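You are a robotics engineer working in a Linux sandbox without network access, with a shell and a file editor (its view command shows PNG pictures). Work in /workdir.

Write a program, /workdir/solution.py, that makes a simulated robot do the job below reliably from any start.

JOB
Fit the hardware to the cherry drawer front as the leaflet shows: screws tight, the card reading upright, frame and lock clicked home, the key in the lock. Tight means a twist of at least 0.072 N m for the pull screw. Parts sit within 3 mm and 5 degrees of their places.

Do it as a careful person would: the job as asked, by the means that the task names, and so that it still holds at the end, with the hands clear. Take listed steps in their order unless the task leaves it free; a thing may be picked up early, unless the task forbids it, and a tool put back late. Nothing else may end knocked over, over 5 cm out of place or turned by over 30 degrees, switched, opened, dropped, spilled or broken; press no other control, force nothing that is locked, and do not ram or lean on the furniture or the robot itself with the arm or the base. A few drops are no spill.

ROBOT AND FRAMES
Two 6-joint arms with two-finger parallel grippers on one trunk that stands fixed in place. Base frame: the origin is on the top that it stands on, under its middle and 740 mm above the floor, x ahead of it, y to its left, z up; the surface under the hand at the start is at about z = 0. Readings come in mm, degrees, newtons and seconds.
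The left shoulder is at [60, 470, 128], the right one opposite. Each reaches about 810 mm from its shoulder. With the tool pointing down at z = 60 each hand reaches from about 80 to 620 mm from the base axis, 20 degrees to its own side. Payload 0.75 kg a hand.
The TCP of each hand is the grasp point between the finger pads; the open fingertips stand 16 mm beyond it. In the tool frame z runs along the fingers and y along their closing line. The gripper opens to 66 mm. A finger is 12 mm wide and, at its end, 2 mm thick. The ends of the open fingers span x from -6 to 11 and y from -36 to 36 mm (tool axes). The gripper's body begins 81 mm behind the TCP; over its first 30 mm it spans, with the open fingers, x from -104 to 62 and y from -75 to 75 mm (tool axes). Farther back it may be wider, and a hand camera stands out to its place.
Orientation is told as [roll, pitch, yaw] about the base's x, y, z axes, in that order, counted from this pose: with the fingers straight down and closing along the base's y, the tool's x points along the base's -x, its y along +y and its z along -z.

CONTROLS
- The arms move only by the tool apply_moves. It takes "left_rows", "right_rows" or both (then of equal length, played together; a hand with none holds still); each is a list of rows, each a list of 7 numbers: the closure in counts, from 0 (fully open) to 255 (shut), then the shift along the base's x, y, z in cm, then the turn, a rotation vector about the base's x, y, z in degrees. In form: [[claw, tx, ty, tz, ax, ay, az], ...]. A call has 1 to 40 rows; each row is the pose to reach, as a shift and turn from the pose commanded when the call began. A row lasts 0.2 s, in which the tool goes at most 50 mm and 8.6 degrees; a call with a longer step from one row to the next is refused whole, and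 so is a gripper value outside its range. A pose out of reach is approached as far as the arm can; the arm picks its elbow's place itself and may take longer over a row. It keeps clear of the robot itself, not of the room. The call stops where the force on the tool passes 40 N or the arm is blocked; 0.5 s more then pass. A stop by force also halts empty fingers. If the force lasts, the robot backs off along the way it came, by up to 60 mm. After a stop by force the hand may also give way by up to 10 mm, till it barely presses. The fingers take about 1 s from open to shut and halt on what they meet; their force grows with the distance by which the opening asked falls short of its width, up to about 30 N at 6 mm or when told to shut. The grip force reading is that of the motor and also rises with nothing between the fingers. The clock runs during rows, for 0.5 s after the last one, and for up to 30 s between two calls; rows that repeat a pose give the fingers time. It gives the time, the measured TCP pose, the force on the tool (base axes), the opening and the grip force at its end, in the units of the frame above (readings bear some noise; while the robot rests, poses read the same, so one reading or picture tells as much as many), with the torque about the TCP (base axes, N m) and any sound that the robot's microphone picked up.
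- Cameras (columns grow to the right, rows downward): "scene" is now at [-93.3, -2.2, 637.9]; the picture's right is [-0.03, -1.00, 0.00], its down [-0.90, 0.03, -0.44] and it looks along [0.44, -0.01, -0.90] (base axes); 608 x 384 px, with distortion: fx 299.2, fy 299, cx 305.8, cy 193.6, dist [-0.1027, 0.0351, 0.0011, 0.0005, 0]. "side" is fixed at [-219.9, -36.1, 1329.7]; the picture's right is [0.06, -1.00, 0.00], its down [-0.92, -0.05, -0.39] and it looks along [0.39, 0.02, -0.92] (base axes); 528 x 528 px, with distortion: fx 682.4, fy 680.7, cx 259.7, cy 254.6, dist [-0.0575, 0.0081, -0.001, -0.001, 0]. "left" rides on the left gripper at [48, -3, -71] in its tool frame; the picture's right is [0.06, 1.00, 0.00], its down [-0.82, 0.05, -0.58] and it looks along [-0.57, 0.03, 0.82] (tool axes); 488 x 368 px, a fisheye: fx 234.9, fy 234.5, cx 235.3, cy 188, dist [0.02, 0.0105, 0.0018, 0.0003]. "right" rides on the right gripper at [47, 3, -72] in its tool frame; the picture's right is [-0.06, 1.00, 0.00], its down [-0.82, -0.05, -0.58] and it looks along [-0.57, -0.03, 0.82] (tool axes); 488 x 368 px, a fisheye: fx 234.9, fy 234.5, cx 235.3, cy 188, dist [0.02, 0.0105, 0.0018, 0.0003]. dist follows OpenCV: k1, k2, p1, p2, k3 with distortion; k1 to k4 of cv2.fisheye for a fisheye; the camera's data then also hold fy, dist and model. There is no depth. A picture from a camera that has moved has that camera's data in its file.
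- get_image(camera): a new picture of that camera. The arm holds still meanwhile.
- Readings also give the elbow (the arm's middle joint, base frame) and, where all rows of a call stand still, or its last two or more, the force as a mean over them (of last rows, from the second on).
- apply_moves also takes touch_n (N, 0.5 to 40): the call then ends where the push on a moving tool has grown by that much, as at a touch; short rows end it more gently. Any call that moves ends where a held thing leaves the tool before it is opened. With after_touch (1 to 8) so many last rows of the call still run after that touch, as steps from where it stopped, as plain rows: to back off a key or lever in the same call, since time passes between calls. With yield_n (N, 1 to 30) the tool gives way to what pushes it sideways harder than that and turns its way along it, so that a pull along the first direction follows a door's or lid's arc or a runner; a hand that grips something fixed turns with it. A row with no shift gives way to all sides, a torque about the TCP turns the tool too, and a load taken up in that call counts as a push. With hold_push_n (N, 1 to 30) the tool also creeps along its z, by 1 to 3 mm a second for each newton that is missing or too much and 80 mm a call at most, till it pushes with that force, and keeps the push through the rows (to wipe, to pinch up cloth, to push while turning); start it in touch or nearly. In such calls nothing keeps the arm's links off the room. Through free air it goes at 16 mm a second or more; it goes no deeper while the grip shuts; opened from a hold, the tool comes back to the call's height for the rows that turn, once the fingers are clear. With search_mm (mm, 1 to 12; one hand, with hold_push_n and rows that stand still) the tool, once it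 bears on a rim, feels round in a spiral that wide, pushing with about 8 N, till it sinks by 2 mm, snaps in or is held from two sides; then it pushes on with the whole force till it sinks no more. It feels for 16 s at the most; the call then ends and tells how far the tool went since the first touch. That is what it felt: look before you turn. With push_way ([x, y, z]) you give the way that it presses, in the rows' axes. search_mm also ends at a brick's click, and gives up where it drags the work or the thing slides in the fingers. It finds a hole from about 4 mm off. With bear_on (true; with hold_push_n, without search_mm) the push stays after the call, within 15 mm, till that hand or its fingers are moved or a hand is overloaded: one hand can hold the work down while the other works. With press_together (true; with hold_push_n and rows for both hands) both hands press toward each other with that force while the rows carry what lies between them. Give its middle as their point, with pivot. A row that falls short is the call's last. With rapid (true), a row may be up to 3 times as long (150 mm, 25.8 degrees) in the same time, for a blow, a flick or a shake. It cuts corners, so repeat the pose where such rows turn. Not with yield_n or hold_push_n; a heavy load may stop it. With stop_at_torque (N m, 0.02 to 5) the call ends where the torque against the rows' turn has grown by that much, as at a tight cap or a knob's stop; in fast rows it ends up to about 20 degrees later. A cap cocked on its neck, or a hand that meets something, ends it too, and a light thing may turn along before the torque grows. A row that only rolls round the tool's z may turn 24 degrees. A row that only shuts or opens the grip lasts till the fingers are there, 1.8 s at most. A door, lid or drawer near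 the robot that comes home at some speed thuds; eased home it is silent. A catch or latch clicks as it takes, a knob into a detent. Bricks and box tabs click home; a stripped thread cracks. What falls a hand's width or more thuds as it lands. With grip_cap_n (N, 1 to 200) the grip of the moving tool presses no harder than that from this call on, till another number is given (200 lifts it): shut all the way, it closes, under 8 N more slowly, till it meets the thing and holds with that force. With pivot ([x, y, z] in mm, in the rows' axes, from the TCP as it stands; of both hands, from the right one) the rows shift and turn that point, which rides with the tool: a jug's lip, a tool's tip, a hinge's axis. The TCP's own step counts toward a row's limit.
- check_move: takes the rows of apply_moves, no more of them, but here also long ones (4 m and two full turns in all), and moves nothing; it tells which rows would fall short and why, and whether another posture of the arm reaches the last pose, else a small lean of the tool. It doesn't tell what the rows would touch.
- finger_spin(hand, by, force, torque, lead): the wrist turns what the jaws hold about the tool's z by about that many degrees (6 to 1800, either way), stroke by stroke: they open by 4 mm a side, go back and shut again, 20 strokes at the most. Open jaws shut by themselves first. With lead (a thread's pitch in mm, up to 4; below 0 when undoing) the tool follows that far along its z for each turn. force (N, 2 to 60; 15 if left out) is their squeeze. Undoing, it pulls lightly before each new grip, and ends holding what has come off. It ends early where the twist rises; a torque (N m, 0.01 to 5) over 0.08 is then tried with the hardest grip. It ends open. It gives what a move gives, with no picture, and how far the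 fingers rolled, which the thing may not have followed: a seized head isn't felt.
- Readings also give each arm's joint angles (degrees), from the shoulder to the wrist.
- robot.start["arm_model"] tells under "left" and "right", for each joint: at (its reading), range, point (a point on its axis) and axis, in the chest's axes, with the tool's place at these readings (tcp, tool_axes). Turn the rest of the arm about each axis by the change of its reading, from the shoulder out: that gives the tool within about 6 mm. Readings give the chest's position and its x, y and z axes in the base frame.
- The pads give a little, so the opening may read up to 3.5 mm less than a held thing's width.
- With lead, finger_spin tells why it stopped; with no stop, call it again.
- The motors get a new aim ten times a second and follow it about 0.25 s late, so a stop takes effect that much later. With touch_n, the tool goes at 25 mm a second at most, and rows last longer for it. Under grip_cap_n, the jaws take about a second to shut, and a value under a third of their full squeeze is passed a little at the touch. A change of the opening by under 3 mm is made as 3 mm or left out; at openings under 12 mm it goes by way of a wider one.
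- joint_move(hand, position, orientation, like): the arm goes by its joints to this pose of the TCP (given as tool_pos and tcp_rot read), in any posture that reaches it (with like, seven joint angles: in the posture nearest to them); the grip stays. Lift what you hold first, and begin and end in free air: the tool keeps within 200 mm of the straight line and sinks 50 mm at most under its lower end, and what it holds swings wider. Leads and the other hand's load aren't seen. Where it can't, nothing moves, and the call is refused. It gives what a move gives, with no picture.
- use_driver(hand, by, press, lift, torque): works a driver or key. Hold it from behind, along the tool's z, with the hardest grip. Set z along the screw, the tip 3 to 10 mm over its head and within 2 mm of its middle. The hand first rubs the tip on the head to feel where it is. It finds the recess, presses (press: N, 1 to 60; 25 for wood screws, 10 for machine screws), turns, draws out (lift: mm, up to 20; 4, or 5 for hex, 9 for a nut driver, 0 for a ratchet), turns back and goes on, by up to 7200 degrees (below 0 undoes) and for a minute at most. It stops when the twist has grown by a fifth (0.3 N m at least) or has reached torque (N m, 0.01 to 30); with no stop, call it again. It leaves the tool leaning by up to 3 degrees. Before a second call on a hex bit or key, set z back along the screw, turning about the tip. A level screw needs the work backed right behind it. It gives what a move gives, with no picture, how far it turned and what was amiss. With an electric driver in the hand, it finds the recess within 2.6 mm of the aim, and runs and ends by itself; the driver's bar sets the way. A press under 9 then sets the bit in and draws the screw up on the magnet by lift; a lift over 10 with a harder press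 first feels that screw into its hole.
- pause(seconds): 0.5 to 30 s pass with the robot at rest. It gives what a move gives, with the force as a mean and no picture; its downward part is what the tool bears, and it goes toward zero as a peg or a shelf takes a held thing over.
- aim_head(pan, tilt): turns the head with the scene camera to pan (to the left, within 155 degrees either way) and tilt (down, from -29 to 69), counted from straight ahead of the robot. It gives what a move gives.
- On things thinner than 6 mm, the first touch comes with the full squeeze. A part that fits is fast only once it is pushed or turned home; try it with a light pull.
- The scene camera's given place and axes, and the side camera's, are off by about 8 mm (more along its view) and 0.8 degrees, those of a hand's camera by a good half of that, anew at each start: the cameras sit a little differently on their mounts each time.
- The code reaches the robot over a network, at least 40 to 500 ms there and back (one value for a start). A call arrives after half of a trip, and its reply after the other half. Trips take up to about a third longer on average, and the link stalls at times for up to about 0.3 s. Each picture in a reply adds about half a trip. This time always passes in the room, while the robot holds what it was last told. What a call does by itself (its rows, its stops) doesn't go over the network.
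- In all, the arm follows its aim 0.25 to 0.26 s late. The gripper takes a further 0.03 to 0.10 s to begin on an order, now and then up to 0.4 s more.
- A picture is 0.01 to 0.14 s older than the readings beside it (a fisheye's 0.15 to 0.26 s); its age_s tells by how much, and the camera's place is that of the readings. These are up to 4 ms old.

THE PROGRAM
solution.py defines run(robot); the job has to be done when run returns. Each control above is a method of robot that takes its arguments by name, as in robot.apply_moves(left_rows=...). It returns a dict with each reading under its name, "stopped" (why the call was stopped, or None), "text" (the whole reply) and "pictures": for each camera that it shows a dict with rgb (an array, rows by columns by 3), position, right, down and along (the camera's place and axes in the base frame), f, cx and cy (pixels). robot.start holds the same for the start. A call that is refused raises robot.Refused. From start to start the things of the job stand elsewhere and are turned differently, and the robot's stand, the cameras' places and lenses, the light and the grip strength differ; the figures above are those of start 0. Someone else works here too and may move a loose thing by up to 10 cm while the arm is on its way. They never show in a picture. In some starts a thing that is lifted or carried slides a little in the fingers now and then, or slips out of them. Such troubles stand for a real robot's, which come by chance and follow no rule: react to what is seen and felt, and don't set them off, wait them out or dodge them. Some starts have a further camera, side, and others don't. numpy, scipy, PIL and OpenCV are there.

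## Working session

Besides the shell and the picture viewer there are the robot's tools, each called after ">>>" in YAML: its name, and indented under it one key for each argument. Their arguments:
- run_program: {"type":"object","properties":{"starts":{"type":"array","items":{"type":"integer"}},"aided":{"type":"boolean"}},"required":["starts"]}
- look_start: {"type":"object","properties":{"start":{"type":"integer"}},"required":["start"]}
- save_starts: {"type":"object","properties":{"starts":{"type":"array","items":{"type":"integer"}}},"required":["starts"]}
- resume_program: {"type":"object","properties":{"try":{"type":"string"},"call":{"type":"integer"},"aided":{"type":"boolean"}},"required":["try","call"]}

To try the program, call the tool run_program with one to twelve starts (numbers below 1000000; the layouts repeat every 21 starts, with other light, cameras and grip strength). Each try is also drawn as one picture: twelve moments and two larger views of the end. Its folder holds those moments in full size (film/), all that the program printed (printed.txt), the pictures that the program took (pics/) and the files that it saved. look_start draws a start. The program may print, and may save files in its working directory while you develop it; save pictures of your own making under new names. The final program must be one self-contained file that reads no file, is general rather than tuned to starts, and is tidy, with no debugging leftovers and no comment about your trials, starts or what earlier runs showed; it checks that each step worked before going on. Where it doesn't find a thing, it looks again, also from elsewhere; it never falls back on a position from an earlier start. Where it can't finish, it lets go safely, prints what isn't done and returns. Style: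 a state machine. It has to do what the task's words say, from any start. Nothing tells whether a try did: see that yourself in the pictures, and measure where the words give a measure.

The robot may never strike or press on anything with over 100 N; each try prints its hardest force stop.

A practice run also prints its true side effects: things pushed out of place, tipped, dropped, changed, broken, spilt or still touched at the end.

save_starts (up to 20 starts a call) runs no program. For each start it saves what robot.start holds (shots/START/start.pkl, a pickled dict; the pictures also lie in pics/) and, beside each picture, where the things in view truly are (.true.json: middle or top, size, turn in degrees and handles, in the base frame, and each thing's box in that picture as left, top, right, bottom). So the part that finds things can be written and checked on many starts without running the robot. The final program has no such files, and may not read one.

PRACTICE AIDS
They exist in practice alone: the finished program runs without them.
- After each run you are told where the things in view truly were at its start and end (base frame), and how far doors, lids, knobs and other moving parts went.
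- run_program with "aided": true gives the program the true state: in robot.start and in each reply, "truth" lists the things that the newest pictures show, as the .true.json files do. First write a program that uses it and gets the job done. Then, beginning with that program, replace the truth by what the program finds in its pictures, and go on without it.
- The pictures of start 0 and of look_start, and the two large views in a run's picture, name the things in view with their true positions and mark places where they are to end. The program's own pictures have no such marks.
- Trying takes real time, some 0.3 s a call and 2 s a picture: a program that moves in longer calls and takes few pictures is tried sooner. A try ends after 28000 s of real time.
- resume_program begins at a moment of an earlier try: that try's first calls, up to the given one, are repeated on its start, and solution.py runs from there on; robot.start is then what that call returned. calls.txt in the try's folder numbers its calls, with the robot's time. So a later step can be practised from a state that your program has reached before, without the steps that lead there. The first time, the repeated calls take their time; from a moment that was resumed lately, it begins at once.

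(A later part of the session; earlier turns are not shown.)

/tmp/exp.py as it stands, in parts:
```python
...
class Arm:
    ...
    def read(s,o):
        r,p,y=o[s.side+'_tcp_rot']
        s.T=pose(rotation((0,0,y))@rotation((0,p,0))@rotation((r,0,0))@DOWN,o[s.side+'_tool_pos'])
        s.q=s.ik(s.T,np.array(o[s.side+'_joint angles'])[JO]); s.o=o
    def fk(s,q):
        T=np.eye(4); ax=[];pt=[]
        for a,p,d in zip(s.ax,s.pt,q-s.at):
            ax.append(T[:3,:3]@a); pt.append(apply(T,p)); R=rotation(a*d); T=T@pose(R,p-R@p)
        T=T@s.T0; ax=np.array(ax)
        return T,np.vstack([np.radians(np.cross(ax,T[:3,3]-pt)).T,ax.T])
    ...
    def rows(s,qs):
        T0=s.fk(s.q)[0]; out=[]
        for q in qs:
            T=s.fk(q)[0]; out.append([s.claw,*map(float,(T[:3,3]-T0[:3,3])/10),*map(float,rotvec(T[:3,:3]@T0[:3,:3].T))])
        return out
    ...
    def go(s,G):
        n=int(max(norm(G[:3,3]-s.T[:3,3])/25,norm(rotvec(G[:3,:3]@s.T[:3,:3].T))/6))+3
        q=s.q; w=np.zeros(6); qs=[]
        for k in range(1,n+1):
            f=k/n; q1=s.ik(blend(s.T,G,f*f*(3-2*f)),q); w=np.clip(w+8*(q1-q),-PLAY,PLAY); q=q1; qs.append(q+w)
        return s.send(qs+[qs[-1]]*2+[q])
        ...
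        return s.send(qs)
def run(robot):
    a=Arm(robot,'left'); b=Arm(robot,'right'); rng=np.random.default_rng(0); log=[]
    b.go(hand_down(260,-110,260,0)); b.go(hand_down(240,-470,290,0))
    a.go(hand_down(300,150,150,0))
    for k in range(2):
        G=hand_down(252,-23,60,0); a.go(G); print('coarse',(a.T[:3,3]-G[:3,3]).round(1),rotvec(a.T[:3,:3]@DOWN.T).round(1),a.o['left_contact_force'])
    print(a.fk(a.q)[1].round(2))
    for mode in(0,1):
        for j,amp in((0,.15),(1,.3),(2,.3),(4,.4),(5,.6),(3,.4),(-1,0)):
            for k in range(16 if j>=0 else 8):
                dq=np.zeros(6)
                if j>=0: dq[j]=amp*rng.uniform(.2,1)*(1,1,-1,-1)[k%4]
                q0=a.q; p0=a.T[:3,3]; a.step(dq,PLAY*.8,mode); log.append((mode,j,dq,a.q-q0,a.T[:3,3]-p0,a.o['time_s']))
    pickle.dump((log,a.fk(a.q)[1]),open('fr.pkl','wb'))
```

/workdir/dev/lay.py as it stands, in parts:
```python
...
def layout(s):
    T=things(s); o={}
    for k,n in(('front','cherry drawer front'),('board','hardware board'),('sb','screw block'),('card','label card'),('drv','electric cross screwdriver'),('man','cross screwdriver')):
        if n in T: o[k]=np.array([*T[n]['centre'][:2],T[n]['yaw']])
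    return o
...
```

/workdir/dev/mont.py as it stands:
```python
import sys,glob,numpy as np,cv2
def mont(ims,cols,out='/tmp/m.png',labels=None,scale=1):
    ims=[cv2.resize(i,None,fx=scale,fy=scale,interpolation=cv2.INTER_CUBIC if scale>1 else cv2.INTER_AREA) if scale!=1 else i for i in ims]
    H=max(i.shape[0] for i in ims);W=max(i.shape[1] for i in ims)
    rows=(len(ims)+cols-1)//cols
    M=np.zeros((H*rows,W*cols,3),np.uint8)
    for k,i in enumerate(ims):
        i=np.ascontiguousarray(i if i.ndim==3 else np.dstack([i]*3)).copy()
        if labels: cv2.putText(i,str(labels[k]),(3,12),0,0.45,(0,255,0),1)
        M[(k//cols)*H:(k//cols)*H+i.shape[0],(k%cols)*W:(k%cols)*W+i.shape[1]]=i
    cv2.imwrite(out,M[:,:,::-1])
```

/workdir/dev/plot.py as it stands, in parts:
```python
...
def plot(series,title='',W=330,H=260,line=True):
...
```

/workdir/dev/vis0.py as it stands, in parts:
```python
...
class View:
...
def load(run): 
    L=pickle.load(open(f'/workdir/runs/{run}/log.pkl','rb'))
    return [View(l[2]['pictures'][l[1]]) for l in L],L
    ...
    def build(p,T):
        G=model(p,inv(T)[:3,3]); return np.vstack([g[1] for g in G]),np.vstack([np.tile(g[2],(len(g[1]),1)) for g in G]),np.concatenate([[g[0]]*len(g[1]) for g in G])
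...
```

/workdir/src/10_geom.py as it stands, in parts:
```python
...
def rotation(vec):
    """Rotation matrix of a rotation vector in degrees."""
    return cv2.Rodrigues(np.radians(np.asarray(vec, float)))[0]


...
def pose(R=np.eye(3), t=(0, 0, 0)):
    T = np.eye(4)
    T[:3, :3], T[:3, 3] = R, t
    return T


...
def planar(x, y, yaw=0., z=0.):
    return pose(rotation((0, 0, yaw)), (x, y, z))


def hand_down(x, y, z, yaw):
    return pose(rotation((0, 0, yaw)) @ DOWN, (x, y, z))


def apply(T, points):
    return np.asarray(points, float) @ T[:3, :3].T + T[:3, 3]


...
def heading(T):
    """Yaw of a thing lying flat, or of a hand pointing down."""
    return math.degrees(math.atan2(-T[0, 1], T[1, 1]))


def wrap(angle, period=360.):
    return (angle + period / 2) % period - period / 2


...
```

>>> run_program:
  starts: [0]

```text
start 0: the program ran to its end; ended at 368 s after 213 calls; force stops 0; side effects: none; picture: runs/011_start0/film.png
truly, at the start (base frame, mm): cherry drawer front middle [232.0, -15.0, 10.0], turned -83.0 degrees; pull backplate middle [387.0, 289.0, 26.0], turned -88.0 degrees; drawer pull middle [503.0, 293.0, 31.0], turned -88.0 degrees; label card middle [183.0, -358.0, 31.0], turned -52.0 degrees; lock ring middle [328.0, 288.0, 26.0], turned -88.0 degrees; drawer key middle [331.0, 228.0, 25.0], turned -88.0 degrees; pull screw middle [234.0, -257.0, 32.0], turned -78.0 degrees; pull screw middle [273.0, -249.0, 32.0], turned -78.0 degrees; card frame middle [448.0, 291.0, 16.0], turned -88.0 degrees; drawer lock middle [326.0, 348.0, 16.0], turned -88.0 degrees; hardware board middle [413.0, 290.0, 14.0], turned -88.0 degrees; electric cross screwdriver middle [382.0, -285.0, 159.0], turned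 -99.0 degrees; way bar (green end pushed in: it drives in; red: o middle [377.0, -284.0, 108.0], slid to 5.0 (shut -5.0, open 5.0); electric cross screwdriver shaft middle [383.0, -285.0, 55.0], turned to -0.0 degrees (shut 0.0, open 360.0); screw block middle [253.0, -253.0, 15.0], turned -78.0 degrees; cross screwdriver middle [370.0, -367.0, 101.0], turned -99.0 degrees
truly, at the end (base frame, mm): cherry drawer front middle [232.0, -15.0, 10.0], turned -83.0 degrees; pull backplate middle [387.0, 289.0, 26.0], turned -88.0 degrees; drawer pull middle [503.0, 293.0, 31.0], turned -88.0 degrees; label card middle [183.0, -358.0, 31.0], turned -52.0 degrees; lock ring middle [328.0, 288.0, 26.0], turned -88.0 degrees; drawer key middle [331.0, 228.0, 25.0], turned -88.0 degrees; pull screw middle [234.0, -257.0, 32.0], turned -78.0 degrees; pull screw middle [273.0, -249.0, 32.0], turned -78.0 degrees; card frame middle [448.0, 291.0, 16.0], turned -88.0 degrees; drawer lock middle [326.0, 348.0, 16.0], turned -88.0 degrees; screw block middle [253.0, -253.0, 15.0], turned -78.0 degrees; cross screwdriver middle [370.0, -367.0, 101.0], turned -99.0 degrees; electric cross screwdriver middle [382.0, -285.0, 159.0], turned -99.0 degrees; way bar (green end pushed in: it drives in; red: o middle [377.0, -284.0, 108.0], slid to 5.0 (shut -5.0, open 5.0); card rest middle [183.0, -358.0, 15.0], turned -52.0 degrees; tool block middle [376.0, -327.0, 35.0], turned -99.0 degrees
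truly, parts that move: way bar (green end pushed in: it drives in; red: o slides from -5 (shut) to 5 (open) mm: 5 at the start, 5 to 5 on the way, 5 at the end; electric cross screwdriver shaft turns from 0 (shut) to 360 (open) degrees: -0 at the start, -0 to -0 on the way, -0 at the end
coarse [-0.4  2.4 -1.2] [ 0.2 -0.1  0.1] [-6.8, 16.8, -3.3]
coarse [ 0.1 -0.4 -1.6] [ 0.   0.  -0.1] [3.4, -8.0, 1.9]
[[-8.61 -0.44 -1.67 -3.17 -1.27 -0.  ]
 [-3.35  1.13  4.29 -1.24  3.25  0.  ]
 [-0.   -9.24 -5.11  0.    0.    0.  ]
 [ 0.    0.93  0.93 -0.35  0.93  0.  ]
 [ 0.    0.36  0.36  0.91  0.36  0.  ]
 [-1.    0.    0.    0.21 -0.    1.  ]]
```

```bash
cd /workdir; python3 - <<'E'
import pickle,numpy as np
np.set_printoptions(linewidth=200,suppress=True)
log,J=pickle.load(open('runs/011_start0/fr.pkl','rb'))
for mode in(0,1):
  for j in(0,1,2,4,5,3,-1):
    L=[l for l in log if l[0]==mode and l[1]==j]
    D=np.array([l[2] for l in L]);M=np.array([l[3] for l in L]);P=np.array([l[4] for l in L])
    if j>=0:
        e=(M[:,j]-D[:,j])*np.sign(D[:,j])
        print(mode,j,'rev %.2f±%.2f same %.2f±%.2f'%(e[2::2].mean(),e[2::2].std(),e[1::2].mean(),e[1::2].std()),'all sd',(M-D).std(0).round(2),'pos',(P-D@J[:3].T).std(0).round(2))
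    else: print(mode,j,M.std(0).round(2),P.std(0).round(2),P.mean(0).round(2))
L=[l for l in log if l[0]==1 and l[1] in(0,1)]
for l in L[8:24]: print(l[2].round(2),l[3].round(2),l[4].round(1))
E
```

```text
0 0 rev -0.10±0.03 same -0.01±0.02 all sd [0.08 0.03 0.06 0.04 0.11 0.09] pos [0.63 0.36 0.19]
0 1 rev -0.19±0.10 same -0.16±0.07 all sd [0.03 0.19 0.13 0.07 0.23 0.1 ] pos [0.29 0.53 1.95]
0 2 rev -0.11±0.15 same -0.03±0.23 all sd [0.02 0.04 0.2  0.06 0.21 0.04] pos [0.23 0.68 0.93]
0 4 rev 0.04±0.27 same 0.06±0.34 all sd [0.02 0.05 0.17 0.08 0.3  0.03] pos [0.35 0.63 0.53]
0 5 rev -0.15±0.11 same -0.04±0.17 all sd [0.01 0.05 0.11 0.01 0.09 0.17] pos [0.1  0.15 0.2 ]
0 3 rev 0.01±0.15 same 0.14±0.22 all sd [0.03 0.04 0.12 0.22 0.26 0.08] pos [0.63 0.69 0.46]
0 -1 [0.01 0.03 0.06 0.02 0.07 0.01] [0.06 0.12 0.11] [ 0.01  0.09 -0.05]
1 0 rev -0.09±0.03 same -0.05±0.05 all sd [0.08 0.02 0.04 0.01 0.04 0.07] pos [0.69 0.32 0.1 ]
1 1 rev -0.22±0.05 same -0.11±0.05 all sd [0.03 0.18 0.19 0.07 0.24 0.04] pos [0.39 0.78 1.72]
1 2 rev 0.26±0.18 same 0.00±0.21 all sd [0.03 0.04 0.26 0.06 0.2  0.04] pos [0.31 0.8  1.2 ]
1 4 rev -0.02±0.16 same 0.01±0.20 all sd [0.02 0.04 0.11 0.09 0.18 0.03] pos [0.27 0.64 0.52]
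1 5 rev -0.31±0.15 same -0.04±0.15 all sd [0.02 0.04 0.14 0.06 0.1  0.25] pos [0.12 0.3  0.39]
1 3 rev 0.05±0.18 same -0.03±0.13 all sd [0.01 0.05 0.12 0.17 0.21 0.04] pos [0.56 0.44 0.44]
1 -1 [0.01 0.01 0.03 0.03 0.01 0.02] [0.03 0.09 0.07] [ 0.01  0.1  -0.06]
[0.06 0.   0.   0.   0.   0.  ] [-0. -0. -0.  0.  0. -0.] [0. 0. 0.]
[0.09 0.   0.   0.   0.   0.  ] [ 0.02 -0.01  0.04 -0.   -0.03  0.02] [-0.2  0.  -0.1]
[-0.08  0.    0.    0.    0.    0.  ] [-0.    0.01  0.01 -0.   -0.02  0.  ] [ 0.   0.  -0.1]
[-0.14  0.    0.    0.    0.    0.  ] [-0.11 -0.04  0.05  0.   -0.01  0.09] [0.9 0.5 0.1]
[0.03 0.   0.   0.   0.   0.  ] [-0.   -0.02  0.04  0.   -0.02  0.1 ] [0.  0.1 0. ]
[0.12 0.   0.   0.   0.   0.  ] [ 0.01 -0.01  0.02  0.   -0.01  0.01] [-0.1  0.   0. ]
[-0.1  0.   0.   0.   0.   0. ] [ 0.   -0.01 -0.01  0.    0.02 -0.  ] [0.  0.  0.1]
[-0.03  0.    0.    0.    0.    0.  ] [-0.01  0.02 -0.06  0.    0.04 -0.01] [ 0.1 -0.1  0.1]
[0.   0.23 0.   0.   0.   0.  ] [ 0.01  0.04 -0.06 -0.17  0.16  0.05] [ 0.3  0.5 -0.1]
[0.   0.06 0.   0.   0.   0.  ] [ 0.03  0.01  0.24  0.06 -0.12  0.02] [-0.7  0.5 -1.3]
[ 0.   -0.24  0.    0.    0.    0.  ] [ 0.    0.04 -0.33  0.02 -0.02 -0.01] [ 0.5 -1.5  1.3]
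[ 0.   -0.18  0.    0.    0.    0.  ] [-0.02 -0.01  0.1   0.02  0.14 -0.03] [-0.2  0.9 -0.4]
[0.   0.28 0.   0.   0.   0.  ] [ 0.    0.03  0.05 -0.   -0.08  0.  ] [ 0.   0.  -0.5]
[0.   0.08 0.   0.   0.   0.  ] [ 0.04 -0.02 -0.19 -0.07  0.4   0.05] [-0.3  0.4  1.2]
[ 0.   -0.26  0.    0.    0.    0.  ] [-0.04 -0.02  0.    0.05 -0.39 -0.06] [ 0.7 -1.2  0.2]
[ 0.   -0.08  0.    0.    0.    0.  ] [-0.02 -0.02  0.05  0.04 -0.13 -0.02] [ 0.1 -0.2 -0.1]
```

```bash
cd /workdir; python3 - <<'E'
import pickle,numpy as np
np.set_printoptions(linewidth=200,suppress=True)
log,J=pickle.load(open('runs/011_start0/fr.pkl','rb'))
for j in(4,5):
  L=[l for l in log if l[0]==0 and l[1]==j]
  for l in L: print('%.2f'%l[2][j],l[3].round(2),l[4].round(1))
E
sed -n 100,102p runs/011_start0/calls.txt | cut -c1-600
```

```text
0.11 [ 0.   -0.01 -0.01  0.    0.02 -0.  ] [0.  0.  0.1]
0.35 [ 0.02  0.11 -0.21 -0.05  0.51  0.03] [-0.3  0.9  0.1]
-0.33 [-0.01 -0.01  0.02  0.26 -0.12 -0.07] [-0.6 -0.6  0. ]
-0.16 [-0.01 -0.1   0.24 -0.04 -0.59 -0.  ] [ 0.6 -0.9 -0.3]
0.36 [ 0.01  0.06 -0.18 -0.02  0.44  0.01] [-0.3  0.7  0.4]
0.10 [ 0.01  0.05 -0.1  -0.04  0.14  0.02] [0.  0.1 0. ]
-0.19 [ 0.01 -0.04  0.04  0.   -0.01  0.01] [-0.1  0.1  0.1]
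-0.13 [-0.02 -0.07  0.45  0.05 -0.8  -0.03] [ 0.3 -0.7 -1.7]
0.22 [ 0.01  0.01  0.01 -0.07  0.71  0.03] [-0.8  2.4 -0.1]
0.33 [ 0.01 -0.01  0.    0.    0.01  0.01] [-0.1  0.   0.1]
-0.15 [-0.01 -0.06  0.09  0.04 -0.12 -0.02] [ 0.  -0.1  0.1]
-0.10 [ 0.    0.06 -0.2  -0.04  0.24  0.01] [0.1 0.  0.5]
0.21 [-0.01  0.02  0.14  0.06 -0.03 -0.02] [-0.3  0.5 -0.9]
0.14 [ 0.03  0.02 -0.06 -0.07  0.22  0.04] [-0.2  0.5  0.1]
-0.11 [-0.03 -0.07  0.13  0.05 -0.46 -0.04] [ 0.5 -1.   0. ]
-0.27 [-0.   -0.01 -0.08 -0.06 -0.04  0.01] [ 0.4 -0.4  0.5]
0.26 [ 0.01 -0.03  0.04  0.   -0.01  0.21] [-0.1  0.1  0.1]
0.44 [ 0.01  0.11 -0.35 -0.03  0.34  0.42] [ 0.1 -0.3  0.8]
-0.22 [-0.    0.04 -0.12  0.    0.09 -0.  ] [ 0.1 -0.2  0.3]
-0.57 [-0.02 -0.06  0.06  0.03 -0.1  -0.53] [ 0.1 -0.1  0.2]
0.30 [-0.   0.  -0.   0.   0.   0.2] [0. 0. 0.]
0.17 [ 0.01 -0.12  0.18  0.   -0.06  0.01] [-0.3  0.4  0.2]
-0.42 [ 0.   -0.01 -0.01 -0.    0.01 -0.4 ] [0.  0.  0.1]
-0.57 [ 0.   -0.01 -0.01 -0.    0.01 -0.3 ] [0.  0.  0.1]
0.33 [ 0.    0.02 -0.05  0.    0.03  0.3 ] [ 0.  -0.1  0.1]
0.58 [-0.   0.  -0.   0.   0.   0.3] [0. 0. 0.]
-0.36 [ 0.    0.02 -0.05  0.    0.03  0.  ] [ 0.  -0.1  0.1]
-0.32 [-0.01  0.01 -0.01 -0.    0.01 -0.51] [0.1 0.  0. ]
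0.42 [-0.   0.  -0.   0.   0.   0.3] [0. 0. 0.]
0.60 [ 0.01 -0.01  0.01  0.01 -0.    0.81] [-0.1  0.   0. ]
-0.58 [-0.   -0.02  0.04 -0.   -0.02 -0.4 ] [0.  0.1 0. ]
-0.34 [ 0.  -0.   0.  -0.  -0.  -0.4] [0. 0. 0.]
100 148.2 s apply_moves
101 149.6 s apply_moves
102 151.0 s apply_moves
```

```bash
cd /workdir; python3 - <<'E'
s=open('/tmp/exp.py').read()
open('/tmp/arm0.py','w').write(s[:s.index('def run(robot)')])
E
cat > /tmp/exp2.py <<'E'
def run(robot):
    a=Arm(robot,'left'); b=Arm(robot,'right'); rng=np.random.default_rng(0); log=[]
    b.go(hand_down(260,-110,260,0)); b.go(hand_down(240,-470,290,0))
    a.go(hand_down(300,150,150,0))
    for k in range(2): a.go(hand_down(252,-23,60,0))
    J=a.fk(a.q)[1]
    def call(tag,rows):
        o=robot.apply_moves(left_rows=[[0,*map(float,r[:3]/10),*map(float,r[3:])] for r in rows]); a.read(o)
        log.append((tag,rows[-1],a.q,a.T,{k:v for k,v in o.items() if k.startswith('left') or k=='time_s'}))
    for k in range(10): call('zero',[np.zeros(6)]*5)
    for j,st in((1,.1),(2,.06),(4,.05),(0,.03),(5,.04)):
        for sg in [1]*12+[-1]*24+[1]*12:
            dq=np.zeros(6); dq[j]=sg*st; call(j,[J@dq]*5)
    print(a.o['text'])
    pickle.dump((log,J),open('fr.pkl','wb'))
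E
cat src/10_geom.py /tmp/arm0.py /tmp/exp2.py > solution.py; cat dev/plot.py
```

```text
import numpy as np, cv2
COL=[(220,30,30),(30,150,30),(30,30,220),(200,140,0),(160,0,160),(0,160,160),(0,0,0),(120,120,120)]
def plot(series,title='',W=330,H=260,line=True):
    im=np.full((H,W,3),255,np.uint8)
    xs=np.concatenate([np.asarray(s[0],float) for s in series]); ys=np.concatenate([np.asarray(s[1],float) for s in series])
    x0,x1,y0,y1=xs.min(),xs.max(),ys.min(),ys.max()
    f=lambda x,y:(int(40+(x-x0)/(x1-x0+1e-9)*(W-50)),int(H-20-(y-y0)/(y1-y0+1e-9)*(H-40)))
    if y0<0<y1: cv2.line(im,f(x0,0),f(x1,0),(200,200,200))
    if x0<0<x1: cv2.line(im,f(0,y0),f(0,y1),(200,200,200))
    for k,(x,y) in enumerate(series):
        P=[f(a,b) for a,b in zip(x,y)]
        for i,p in enumerate(P):
            cv2.circle(im,p,1,COL[k%8],-1)
            if i and line: cv2.line(im,P[i-1],p,COL[k%8],1,cv2.LINE_AA)
    for t,p in ((title,(45,12)),('%.2f'%y1,(0,24)),('%.2f'%y0,(0,H-20)),('%.2f'%x0,(30,H-5)),('%.2f'%x1,(W-45,H-5))): cv2.putText(im,t,p,0,0.4,(0,0,0),1)
    return im
```

>>> run_program:
  starts: [0]

```text
start 0: the program ran to its end; ended at 413 s after 255 calls; force stops 0; side effects: none; picture: runs/012_start0/film.png
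truly, at the start (base frame, mm): cherry drawer front middle [232.0, -15.0, 10.0], turned -83.0 degrees; pull backplate middle [387.0, 289.0, 26.0], turned -88.0 degrees; drawer pull middle [503.0, 293.0, 31.0], turned -88.0 degrees; label card middle [183.0, -358.0, 31.0], turned -52.0 degrees; lock ring middle [328.0, 288.0, 26.0], turned -88.0 degrees; drawer key middle [331.0, 228.0, 25.0], turned -88.0 degrees; pull screw middle [234.0, -257.0, 32.0], turned -78.0 degrees; pull screw middle [273.0, -249.0, 32.0], turned -78.0 degrees; card frame middle [448.0, 291.0, 16.0], turned -88.0 degrees; drawer lock middle [326.0, 348.0, 16.0], turned -88.0 degrees; hardware board middle [413.0, 290.0, 14.0], turned -88.0 degrees; electric cross screwdriver middle [382.0, -285.0, 159.0], turned -99.0 degrees; way bar (green end pushed in: it drives in; red: o middle [377.0, -284.0, 108.0], slid to 5.0 (shut -5.0, open 5.0); electric cross screwdriver shaft middle [383.0, -285.0, 55.0], turned to -0.0 degrees (shut 0.0, open 360.0); screw block middle [253.0, -253.0, 15.0], turned -78.0 degrees; cross screwdriver middle [370.0, -367.0, 101.0], turned -99.0 degrees
truly, at the end (base frame, mm): cherry drawer front middle [232.0, -15.0, 10.0], turned -83.0 degrees; pull backplate middle [387.0, 289.0, 26.0], turned -88.0 degrees; drawer pull middle [503.0, 293.0, 31.0], turned -88.0 degrees; label card middle [183.0, -358.0, 31.0], turned -52.0 degrees; lock ring middle [328.0, 288.0, 26.0], turned -88.0 degrees; drawer key middle [331.0, 228.0, 25.0], turned -88.0 degrees; pull screw middle [234.0, -257.0, 32.0], turned -78.0 degrees; pull screw middle [273.0, -249.0, 32.0], turned -78.0 degrees; card frame middle [448.0, 291.0, 16.0], turned -88.0 degrees; drawer lock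 middle [326.0, 348.0, 16.0], turned -88.0 degrees; screw block middle [253.0, -253.0, 15.0], turned -78.0 degrees; cross screwdriver middle [370.0, -367.0, 101.0], turned -99.0 degrees; electric cross screwdriver middle [382.0, -285.0, 159.0], turned -99.0 degrees; way bar (green end pushed in: it drives in; red: o middle [377.0, -284.0, 108.0], slid to 5.0 (shut -5.0, open 5.0); card rest middle [183.0, -358.0, 15.0], turned -52.0 degrees; tool block middle [376.0, -327.0, 35.0], turned -99.0 degrees
truly, parts that move: way bar (green end pushed in: it drives in; red: o slides from -5 (shut) to 5 (open) mm: 5 at the start, 5 to 5 on the way, 5 at the end; electric cross screwdriver shaft turns from 0 (shut) to 360 (open) degrees: -0 at the start, -0 to -0 on the way, -0 at the end
time_s: 413.2
left_tool_pos: [251.4, -23.1, 58.7]
left_tcp_rot: [-0.3, -0.1, -0.1]
left_contact_force: [-0.3, 0.9, -1.3]
left_mean force: [-0.52, 0.52, -0.9]
left_moment: [-0.1, -0.1, 0.01]
left_grip_width: 66.0
left_grasp_force: 0.0
left_joint angles: [68.8, 39.0, 0.0, 63.5, 0.0, 77.1, 68.7]
left_elbow: [145.0, 251.0, 324.0]
right_tool_pos: [238.3, -473.2, 298.8]
right_tcp_rot: [1.4, -0.4, 0.1]
right_contact_force: [0.5, 0.0, -0.4]
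right_mean force: [-0.04, -0.21, 0.07]
right_moment: [-0.04, -0.02, 0.01]
right_grip_width: 66.0
right_grasp_force: 0.0
right_joint angles: [-2.6, -32.4, 0.0, 105.9, 1.5, 106.2, -2.3]
right_elbow: [-50.0, -464.8, 412.9]
left joints allow a turn about the tool's z of: [240.0, -100.0]
chest position: [0.2, -0.0, 128.0]
chest axes: [[1.0, 0.0, 0.0], [0.0, 1.0, 0.0], [0.0, 0.0, 1.0]]
head pan, tilt: [-1.9, 63.8]
```

```bash
cd /workdir; cat > /tmp/an.py <<'E'
import pickle,numpy as np,sys
sys.path.insert(0,'dev'); from plot import plot; from mont import mont
np.set_printoptions(linewidth=200,suppress=True)
log,J=pickle.load(open('runs/012_start0/fr.pkl','rb'))
C=np.cumsum([np.linalg.solve(J,l[1]) for l in log],0); Q=np.array([l[2] for l in log]); Q-=Q[0]
Jm=J.copy(); Jm[:3]*=180/np.pi/1000
tau=np.array([Jm.T@np.r_[l[4]['left_contact_force'],l[4]['left_moment']] for l in log]); t=np.arange(len(log))
ims=[]
for j in(0,1,2,4,5):
    ims+=[plot([(t,C[:,j]),(t,Q[:,j])],'q%d cmd/meas'%j,W=700,H=190),plot([(t,tau[:,j])],'tau%d'%j,W=700,H=190)]
mont(ims,2)
E
python3 /tmp/an.py
```

```text
(no output)
```

View /tmp/m.png

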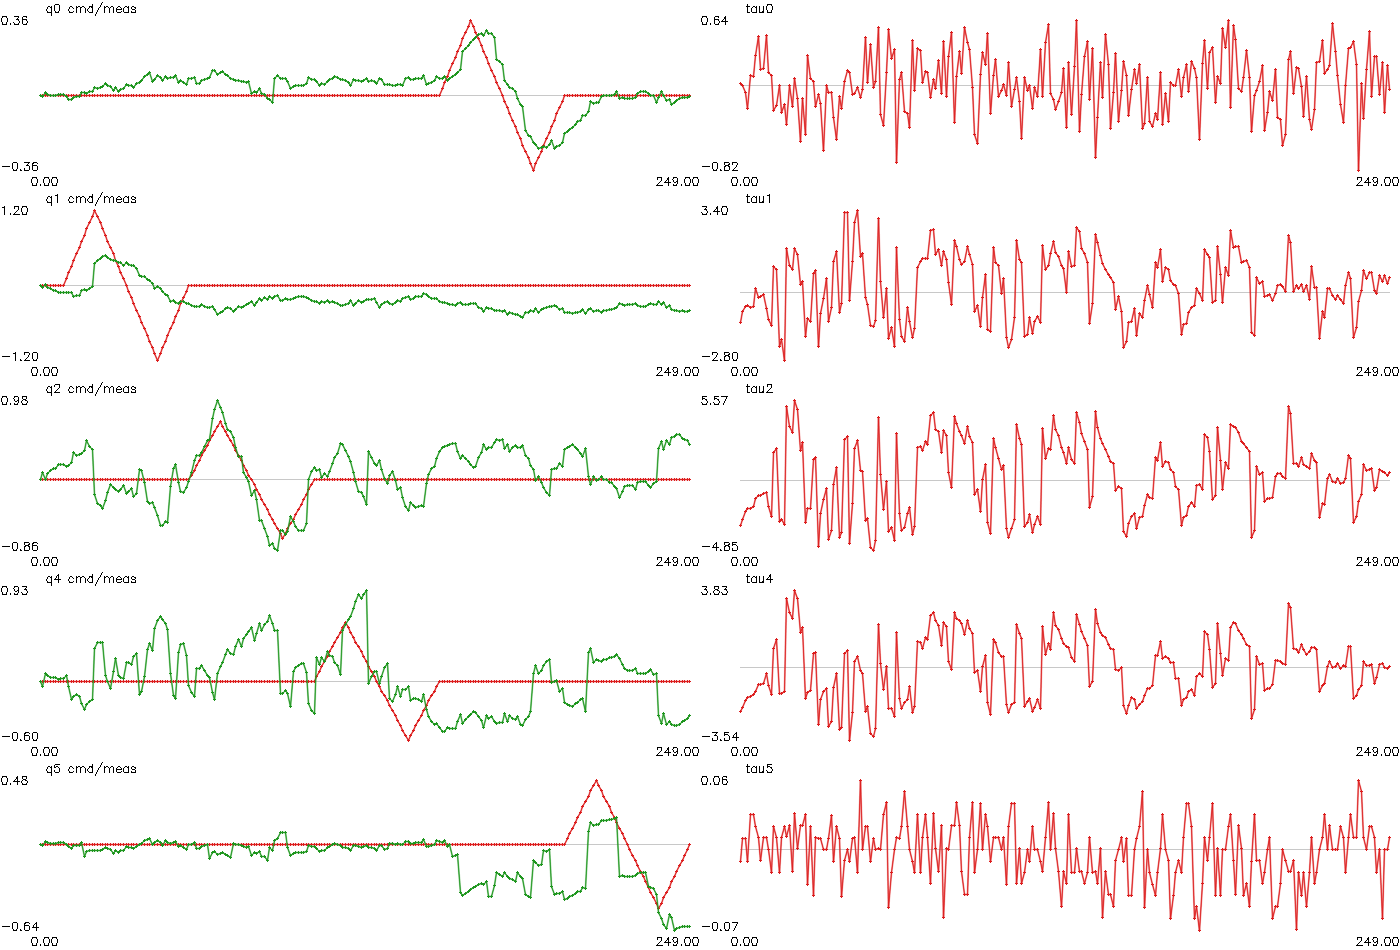

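```bash
cd /workdir
cat > /tmp/a.py <<'E'
import sys; sys.path.insert(0,'/workdir/dev')
from vis0 import *
ims=[]
for s in range(20):
    st=pickle.load(open(f'shots/{s}/start.pkl','rb')); ims.append(np.asarray(st['pictures']['scene']['rgb'])[10:290,70:570])
mont(ims,4,labels=range(20),scale=.8)
E
python3 /tmp/a.py
```

```text
(no output)
```

View /tmp/m.png

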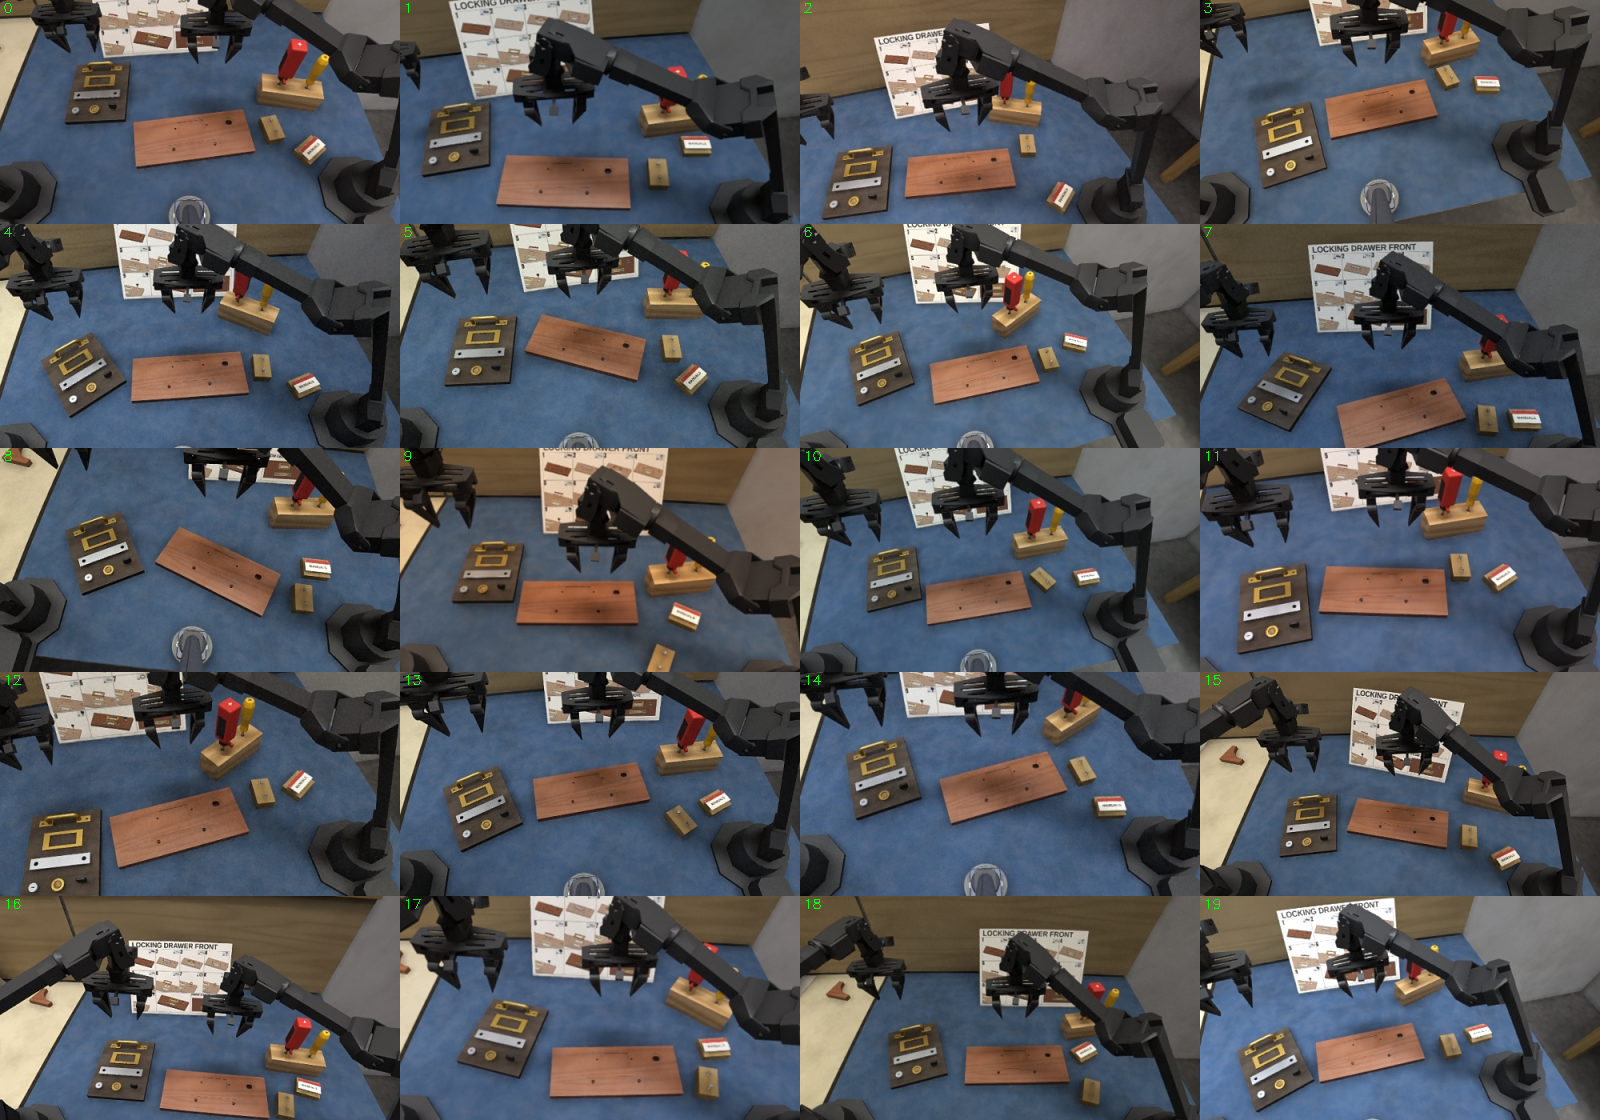

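```bash
cd /workdir; cat > src/20_camera.py <<'E'


# ---------------------------------------------------------------- pictures and edge fitting

class View:
    """One picture with its lens and its pose T in the base frame."""

    def __init__(self, picture, mount=np.eye(4)):
        self.image = np.asarray(picture['rgb'], np.float32)
        u, _, vt = np.linalg.svd(np.array([picture['right'], picture['down'], picture['along']]).T)
        self.T = pose(u @ vt, picture['position']) @ mount
        self.focal = np.array([picture['f'], picture.get('fy', picture['f'])])
        self.centre = np.array([picture['cx'], picture['cy']])
        self.dist = np.array(picture.get('dist', np.zeros(5)))
        self.fisheye = picture.get('model') == 'fisheye'
        self.hidden = np.zeros(self.image.shape[:2], np.uint8)
        if self.fisheye:
            self.hidden[:] = 1
            cv2.circle(self.hidden, tuple(int(c) for c in self.centre), int(1.12 * self.focal[0]), 0, -1)
        self.hidden[:3] = self.hidden[-3:] = self.hidden[:, :3] = self.hidden[:, -3:] = 1

    def pixels(self, T, points):
        """Pixels of points that are given in the frame T."""
        P, k = apply(inv(self.T) @ T, points), self.dist
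        if self.fisheye:
            r = np.hypot(P[..., 0], P[..., 1]) + 1e-9
            angle = np.minimum(np.arctan2(r, P[..., 2]), 1.7)
            a2 = angle * angle
            gain = angle * (1 + a2 * (k[0] + a2 * (k[1] + a2 * (k[2] + a2 * k[3])))) / r
            return P[..., :2] * gain[..., None] * self.focal + self.centre
        x, y = np.moveaxis(P[..., :2] / np.maximum(P[..., 2:], 1), -1, 0)
        r2 = x * x + y * y
        gain = 1 + r2 * (k[0] + r2 * (k[1] + r2 * k[4]))
        bent = [x * gain + 2 * k[2] * x * y + k[3] * (r2 + 2 * x * x),
                y * gain + 2 * k[3] * x * y + k[2] * (r2 + 2 * y * y)]
        return np.stack(bent, -1) * self.focal + self.centre

    def sample(self, uv, image=None, mode=cv2.INTER_CUBIC):
        """Values of the picture, or of an image of its size, at a table of pixels."""
        uv = np.clip(uv, -9, 9999).astype(np.float32)
        return cv2.remap(self.image if image is None else image, uv[..., 0], uv[..., 1], mode)

    def sees(self, uv):
        height, width = self.hidden.shape
        index = np.clip(np.round(uv), 0, (width - 1, height - 1)).astype(int)
        return self.hidden[index[..., 1], index[..., 0]] == 0

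    def hide(self, T, corners, margin=3):
        """Leave out of all fits what a convex body with these corners covers."""
        corners = np.asarray(corners, float)
        f = np.linspace(0, 1, 9)[:, None, None, None]
        uv = self.pixels(T, (corners[:, None] * f + corners[None] * (1 - f)).reshape(-1, 3))
        hull = cv2.convexHull(np.round(uv).astype(np.int32))
        cv2.fillPoly(self.hidden, [hull], 1)
        cv2.polylines(self.hidden, [hull], True, 1, 2 * margin)

    def top_view(self, T, xs, ys, z):
        """The picture laid onto a level grid of the frame T (rows: xs), and where it is seen."""
        X, Y = np.meshgrid(xs, ys, indexing='ij')
        uv = self.pixels(T, np.stack([X, Y, np.full(X.shape, float(z))], -1))
        return self.sample(uv, mode=cv2.INTER_LINEAR), self.sees(uv)
E
cat > /tmp/a.py <<'E'
import sys,pickle; sys.path.insert(0,'/workdir/dev')
exec(open('src/10_geom.py').read()+open('src/20_camera.py').read())
from lay import layout
np.set_printoptions(precision=2,suppress=True,linewidth=180)
def tint(im): 
    l=np.log(np.maximum(im,0)+8); return np.stack([l[...,0]-l[...,2],l[...,0]-l[...,1],l.mean(-1)],-1)
out={}
for s in range(20):
    st=pickle.load(open(f'shots/{s}/start.pkl','rb')); v=View(st['pictures']['scene']); o=layout(s)
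    im,ok=v.top_view(np.eye(4),np.arange(80,480,4.),np.arange(-400,400,4.),0); t=tint(im)[ok]
    mat=np.median(t[t[:,0]<np.percentile(t[:,0],45)],0); out.setdefault('mat',[]).append(mat)
    def get(n,k,xs,ys,z,f=np.median):
        if k not in o: return
        im,ok=v.top_view(planar(*o[k]),np.linspace(*xs,9),np.linspace(*ys,9),z); t=(tint(im)-mat).reshape(-1,3)
        if f=='max': t=t[t[:,2]>np.percentile(t[:,2],80)]
        if f=='red': t=t[t[:,1]>np.percentile(t[:,1],88)]
        out.setdefault(n,[]).append(np.median(t,0))
    get('cherry','front',(-150,150),(-60,60),19); get('board','board',(-85,85),(-110,110),16); get('steel','board',(-50,50),(-45,-5),27,'max')
    get('tan','sb',(-15,15),(-30,30),30); get('card','card',(-30,30),(-20,20),32,'max'); get('stripe','card',(-30,30),(0,30),32,'red'); get('red','drv',(-25,25),(-25,25),226,'red'); get('tblock','drv',(20,60),(-30,30),70)
for k,v in out.items(): v=np.array(v); print(k,np.median(v,0),np.percentile(v,10,0),np.percentile(v,90,0))
print(np.array(out['mat'])[9],np.array(out['cherry'])[9],np.array(out['board'])[9])
E
python3 /tmp/a.py
```

```text
mat [-0.47 -0.24  4.6 ] [-0.54 -0.27  4.49] [-0.44 -0.21  4.69]
cherry [1.11 0.61 0.09] [1.09 0.6  0.01] [1.17 0.64 0.21]
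board [ 0.73  0.36 -0.23] [ 0.72  0.36 -0.29] [ 0.73  0.37 -0.18]
steel [0.47 0.24 0.64] [0.46 0.23 0.54] [0.49 0.25 0.81]
tan [1.05 0.42 0.18] [ 0.9   0.39 -0.02] [1.1  0.45 0.32]
card [0.55 0.26 0.91] [0.46 0.21 0.76] [0.6  0.28 0.99]
stripe [1.39 1.02 0.09] [ 1.23  0.9  -0.24] [1.48 1.11 0.18]
red [ 1.6   1.27 -0.34] [ 0.5   0.27 -1.23] [1.88 1.51 0.1 ]
tblock [1.09 0.46 0.2 ] [ 1.07  0.45 -0.12] [1.12 0.49 0.34]
[-0.27 -0.13  4.53] [1.17 0.63 0.1 ] [ 0.73  0.36 -0.27]
```

```bash
cd /workdir; cat > src/30_survey.py <<'E'


# ---------------------------------------------------------------- finding things by colour

# Colours as log(R/B), log(R/G) and log brightness, each less that of the mat.
COLOURS = {'mat': (0, 0, 0), 'cherry': (1.11, .61, .1), 'walnut': (.73, .36, -.23), 'white': (.5, .25, .8),
           'tan': (1.07, .44, .2), 'brass': (1.6, .45, .3), 'red': (1.65, 1.2, 0), 'black': (.47, .24, -1.1)}


def frame_of(colour, z, w, h, band, x=0):
    """Four patches that surround a w by h rectangle."""
    return [(colour, .25, z, x, s * (h + band) / 2, w, band) for s in (-1, 1)] + \
           [(colour, .25, z, x + s * (w + band) / 2, 0, band, h) for s in (-1, 1)]


# How each thing looks from above: patches of (colour, weight, height, x, y, width, depth).
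LOOKS = {
    'front': [('cherry', 1, 19, 0, 0, 340, 144), ('cherry', -.08, 19, 115, 32, 18, 18)]
    + [(c, -w, *r) for c, w, *r in frame_of('cherry', 19, 340, 144, 12)],
    'board': [('walnut', 1, 16, 0, 0, 190, 240), ('white', .15, 27, 0, -26, 150, 28)]
    + [(c, -w, *r) for c, w, *r in frame_of('walnut', 16, 190, 240, 12)],
    'screws': [('tan', 1, 30, 0, 0, 50, 80), ('white', -1, 30, 0, 0, 50, 80)]
    + [(c, -w, *r) for c, w, *r in frame_of('tan', 30, 62, 92, 12)],
    'card': [('white', .6, 32, 0, -5, 76, 28), ('red', .6, 32, 0, 14, 76, 10)]
    + [(c, -w, *r) for c, w, *r in frame_of('white', 32, 80, 42, 12)],
    'driver': [('red', .5, 226, 0, 0, 42, 42), ('tan', .7, 70, 42, 0, 190, 70)]
    + [(c, -w, *r) for c, w, *r in frame_of('red', 226, 46, 46, 12)[:4]]
    + [(c, -w * .6, *r) for c, w, *r in frame_of('tan', 70, 190, 70, 12, 42)],
}


def tint(rgb):
    logs = np.log(np.maximum(rgb, 0) + 8)
    return np.stack([logs[..., 0] - logs[..., 2], logs[..., 0] - logs[..., 1], logs.mean(-1)], -1)


def mat_tint(view):
    """The colour of the mat in this picture: the bluest part of the working area."""
    rgb, seen = view.top_view(np.eye(4), np.arange(80, 480, 4.), np.arange(-560, 560, 4.), 0)
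    tints = tint(rgb)[seen]
    return np.median(tints[tints[:, 0] < np.percentile(tints[:, 0], 35)], 0)


def colour_maps(view, mat):
    """For each known colour, how surely each pixel has it."""
    metric = np.array([[1 / .2, -.5 / .05, 0], [0, 1 / .05, 0], [0, 0, 1 / .35]])
    tints = (tint(view.image) - mat) @ metric
    far = np.stack([((tints - np.array(c) @ metric) ** 2).sum(-1) for c in COLOURS.values()])
    near = np.exp(-.5 * (far - far.min(0))).astype(np.float32)
    return dict(zip(COLOURS, near / near.sum(0)))


def spot(view, maps, patches, area=(70, 580, -520, 520), cell=4., yaws=range(-180, 180, 5)):
    """The place and turn at which these patches best match the picture, and how well."""
    xs, ys = np.arange(area[0], area[1], cell), np.arange(area[2], area[3], cell)
    X, Y = np.meshgrid(xs, ys, indexing='ij')
    layers = {}
    for colour, _, z, *_ in patches:
        uv = view.pixels(np.eye(4), np.stack([X, Y, np.full(X.shape, float(z))], -1))
        layers[colour, z] = view.sample(uv, maps[colour], cv2.INTER_LINEAR) * view.sees(uv)
    half = int(max(math.hypot(abs(x) + w / 2, abs(y) + h / 2) for *_, x, y, w, h in patches) / cell) + 1
    grid = np.stack(np.meshgrid(*[np.arange(-half, half + 1) * cell] * 2, indexing='ij'), -1)
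    best = (-np.inf, None)
    for yaw in yaws:
        local = grid @ rotation((0, 0, yaw))[:2, :2]
        kernels = dict.fromkeys(layers, 0)
        for colour, weight, z, x, y, w, h in patches:
            inside = np.clip((np.array([w, h]) / 2 - abs(local - (x, y))) / cell + .5, 0, 1).prod(-1)
            kernels[colour, z] = kernels[colour, z] + weight * inside / inside.sum()
        score = sum(cv2.filter2D(layers[k], -1, kernels[k], borderType=cv2.BORDER_CONSTANT) for k in layers)
        i, j = np.unravel_index(score.argmax(), score.shape)
        if score[i, j] > best[0]:
            best = (float(score[i, j]), planar(xs[i], ys[j], yaw))
    return best
E
cat > /tmp/a.py <<'E'
import sys,pickle,time; sys.path.insert(0,'/workdir/dev')
exec(open('src/10_geom.py').read()+open('src/20_camera.py').read()+open('src/30_survey.py').read())
from lay import layout
from mont import mont
ims=[]
for s in range(20):
    st=pickle.load(open(f'shots/{s}/start.pkl','rb')); v=View(st['pictures']['scene']); o=layout(s)
    t0=time.time(); maps=colour_maps(v,mat_tint(v)); out=''; ref=None
    for n,k in(('front','front'),('board','board'),('screws','sb'),('card','card'),('driver','drv')):
        sc,T=spot(v,maps,LOOKS[n])
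        e=(T[:2,3]-o[k][:2],wrap(heading(T)-o[k][2],180 if k=='sb' else 360)) if k in o else ((99,99),99)
        out+=' | %.2f %4.0f %4.0f %4.0f'%(sc,*e[0],e[1])
    print(s,out,'%.1fs'%(time.time()-t0))
    if s in(0,6,9,12,17,19):
        C=np.array([(0,0,255),(200,100,60),(90,70,50),(255,255,255),(220,200,140),(255,255,0),(255,0,0),(0,0,0)]); ims.append(np.einsum('khw,kc->hwc',np.stack(list(maps.values())),C).astype(np.uint8)[10:300,70:570])
mont(ims,3)
E
python3 /tmp/a.py
```

```text
0  | 0.69   14   -9   -2 | 0.51   21   -6   -2 | 0.88    5   -7   -2 | 0.89    7  -10   -3 | 0.58   12  -15   -6 1.6s
1  | 0.82   -8   10    0 | 0.59  -10    6   -3 | 0.83  -11   19    1 | 0.83  -11   19   -1 | 0.62  -19   21   -6 1.5s
2  | 0.72   -6   18   -1 | 0.54   -4   20    2 | 0.86   -8   24    1 | 0.84    0   17    3 | 0.49  -46   32   21 1.5s
3  | 0.72   -6   -8   -3 | 0.59   -2   -8    2 | 0.86  -13   -2   -1 | 0.86  -10   -7    1 | 0.40  -69   22  -95 1.6s
4  | 0.74    0   -2    2 | 0.59   -5   -4   -2 | 0.85   -2   -2   -1 | 0.90    2   -4   -1 | 0.48  -43  -73 -177 1.6s
5  | 0.75    2   11    2 | 0.58    4   10    2 | 0.85   -5   20    1 | 0.86    2   16    0 | 0.49 -102   69  -66 1.6s
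6  | 0.76    0    3    1 | 0.60   -5    3   -1 | 0.86   99   99   99 | 0.84    5   -1    0 | 0.49   -1    3   -4 1.6s
7  | 0.71   24   -4   -2 | 0.55   26   -4    1 | 0.86   15    1   -3 | 0.89   18   -6    2 | 0.48   21  -21  174 1.6s
8  | 0.81   -6    9   -1 | 0.61   -6    3    2 | 0.84  -11   15   -2 | 0.89   -9   11    1 | 0.45  -13   13   -1 1.6s
9  | 0.69   -5   14    2 | 0.60   99   99   99 | 0.86   -5   14   -2 | 0.84   -1   14    0 | 0.44  -81   50   70 1.6s
10  | 0.65   -5    3    1 | 0.58  -11   10    1 | 0.86   -6    4    1 | 0.80    2   -5    0 | 0.45   10    2   -8 1.6s
11  | 0.81  -17    1    1 | 0.65  -17   -3    2 | 0.86  -17    9   -1 | 0.91  -13    6    1 | 0.52  -25   13    1 1.6s
12  | 0.78   -1    4    0 | 0.65   -2    3   -1 | 0.84   99   99   99 | 0.88    5    2    1 | 0.50   -4    5   -5 1.7s
13  | 0.69   14   -3   -1 | 0.58    7   -3    2 | 0.83   12   -2   -1 | 0.89   17   -5    2 | 0.42   10    7  -23 1.6s
14  | 0.62   16   -4    1 | 0.51   17    3    3 | 0.87   12   -5    0 | 0.90   14  -11    1 | 0.36   18   -6   -9 1.6s
15  | 0.65    4    2    1 | 0.52    5    4    2 | 0.87    3    1    1 | 0.91    6   -4    2 | 0.51   12   -5 -178 1.6s
16  | 0.79  -15   12   -3 | 0.64   -5    5    0 | 0.82  -19   21    1 | 0.87  -20   21    0 | 0.63  -28   24   -4 1.6s
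17  | 0.69   -6    6    2 | 0.57   -5    9   -2 | 0.86   -9   12    0 | 0.80   -8    9   -1 | 0.67   -5    5   -5 1.6s
18  | 0.69   10  -19   -2 | 0.58   12  -20    1 | 0.85    3  -11   -3 | 0.88    9  -21    0 | 0.35    9  -22 -177 1.6s
19  | 0.79    2    2    0 | 0.61    5   -3    1 | 0.85   99   99   99 | 0.77   -2    3   -3 | 0.43  -99   39   62 1.6s
```

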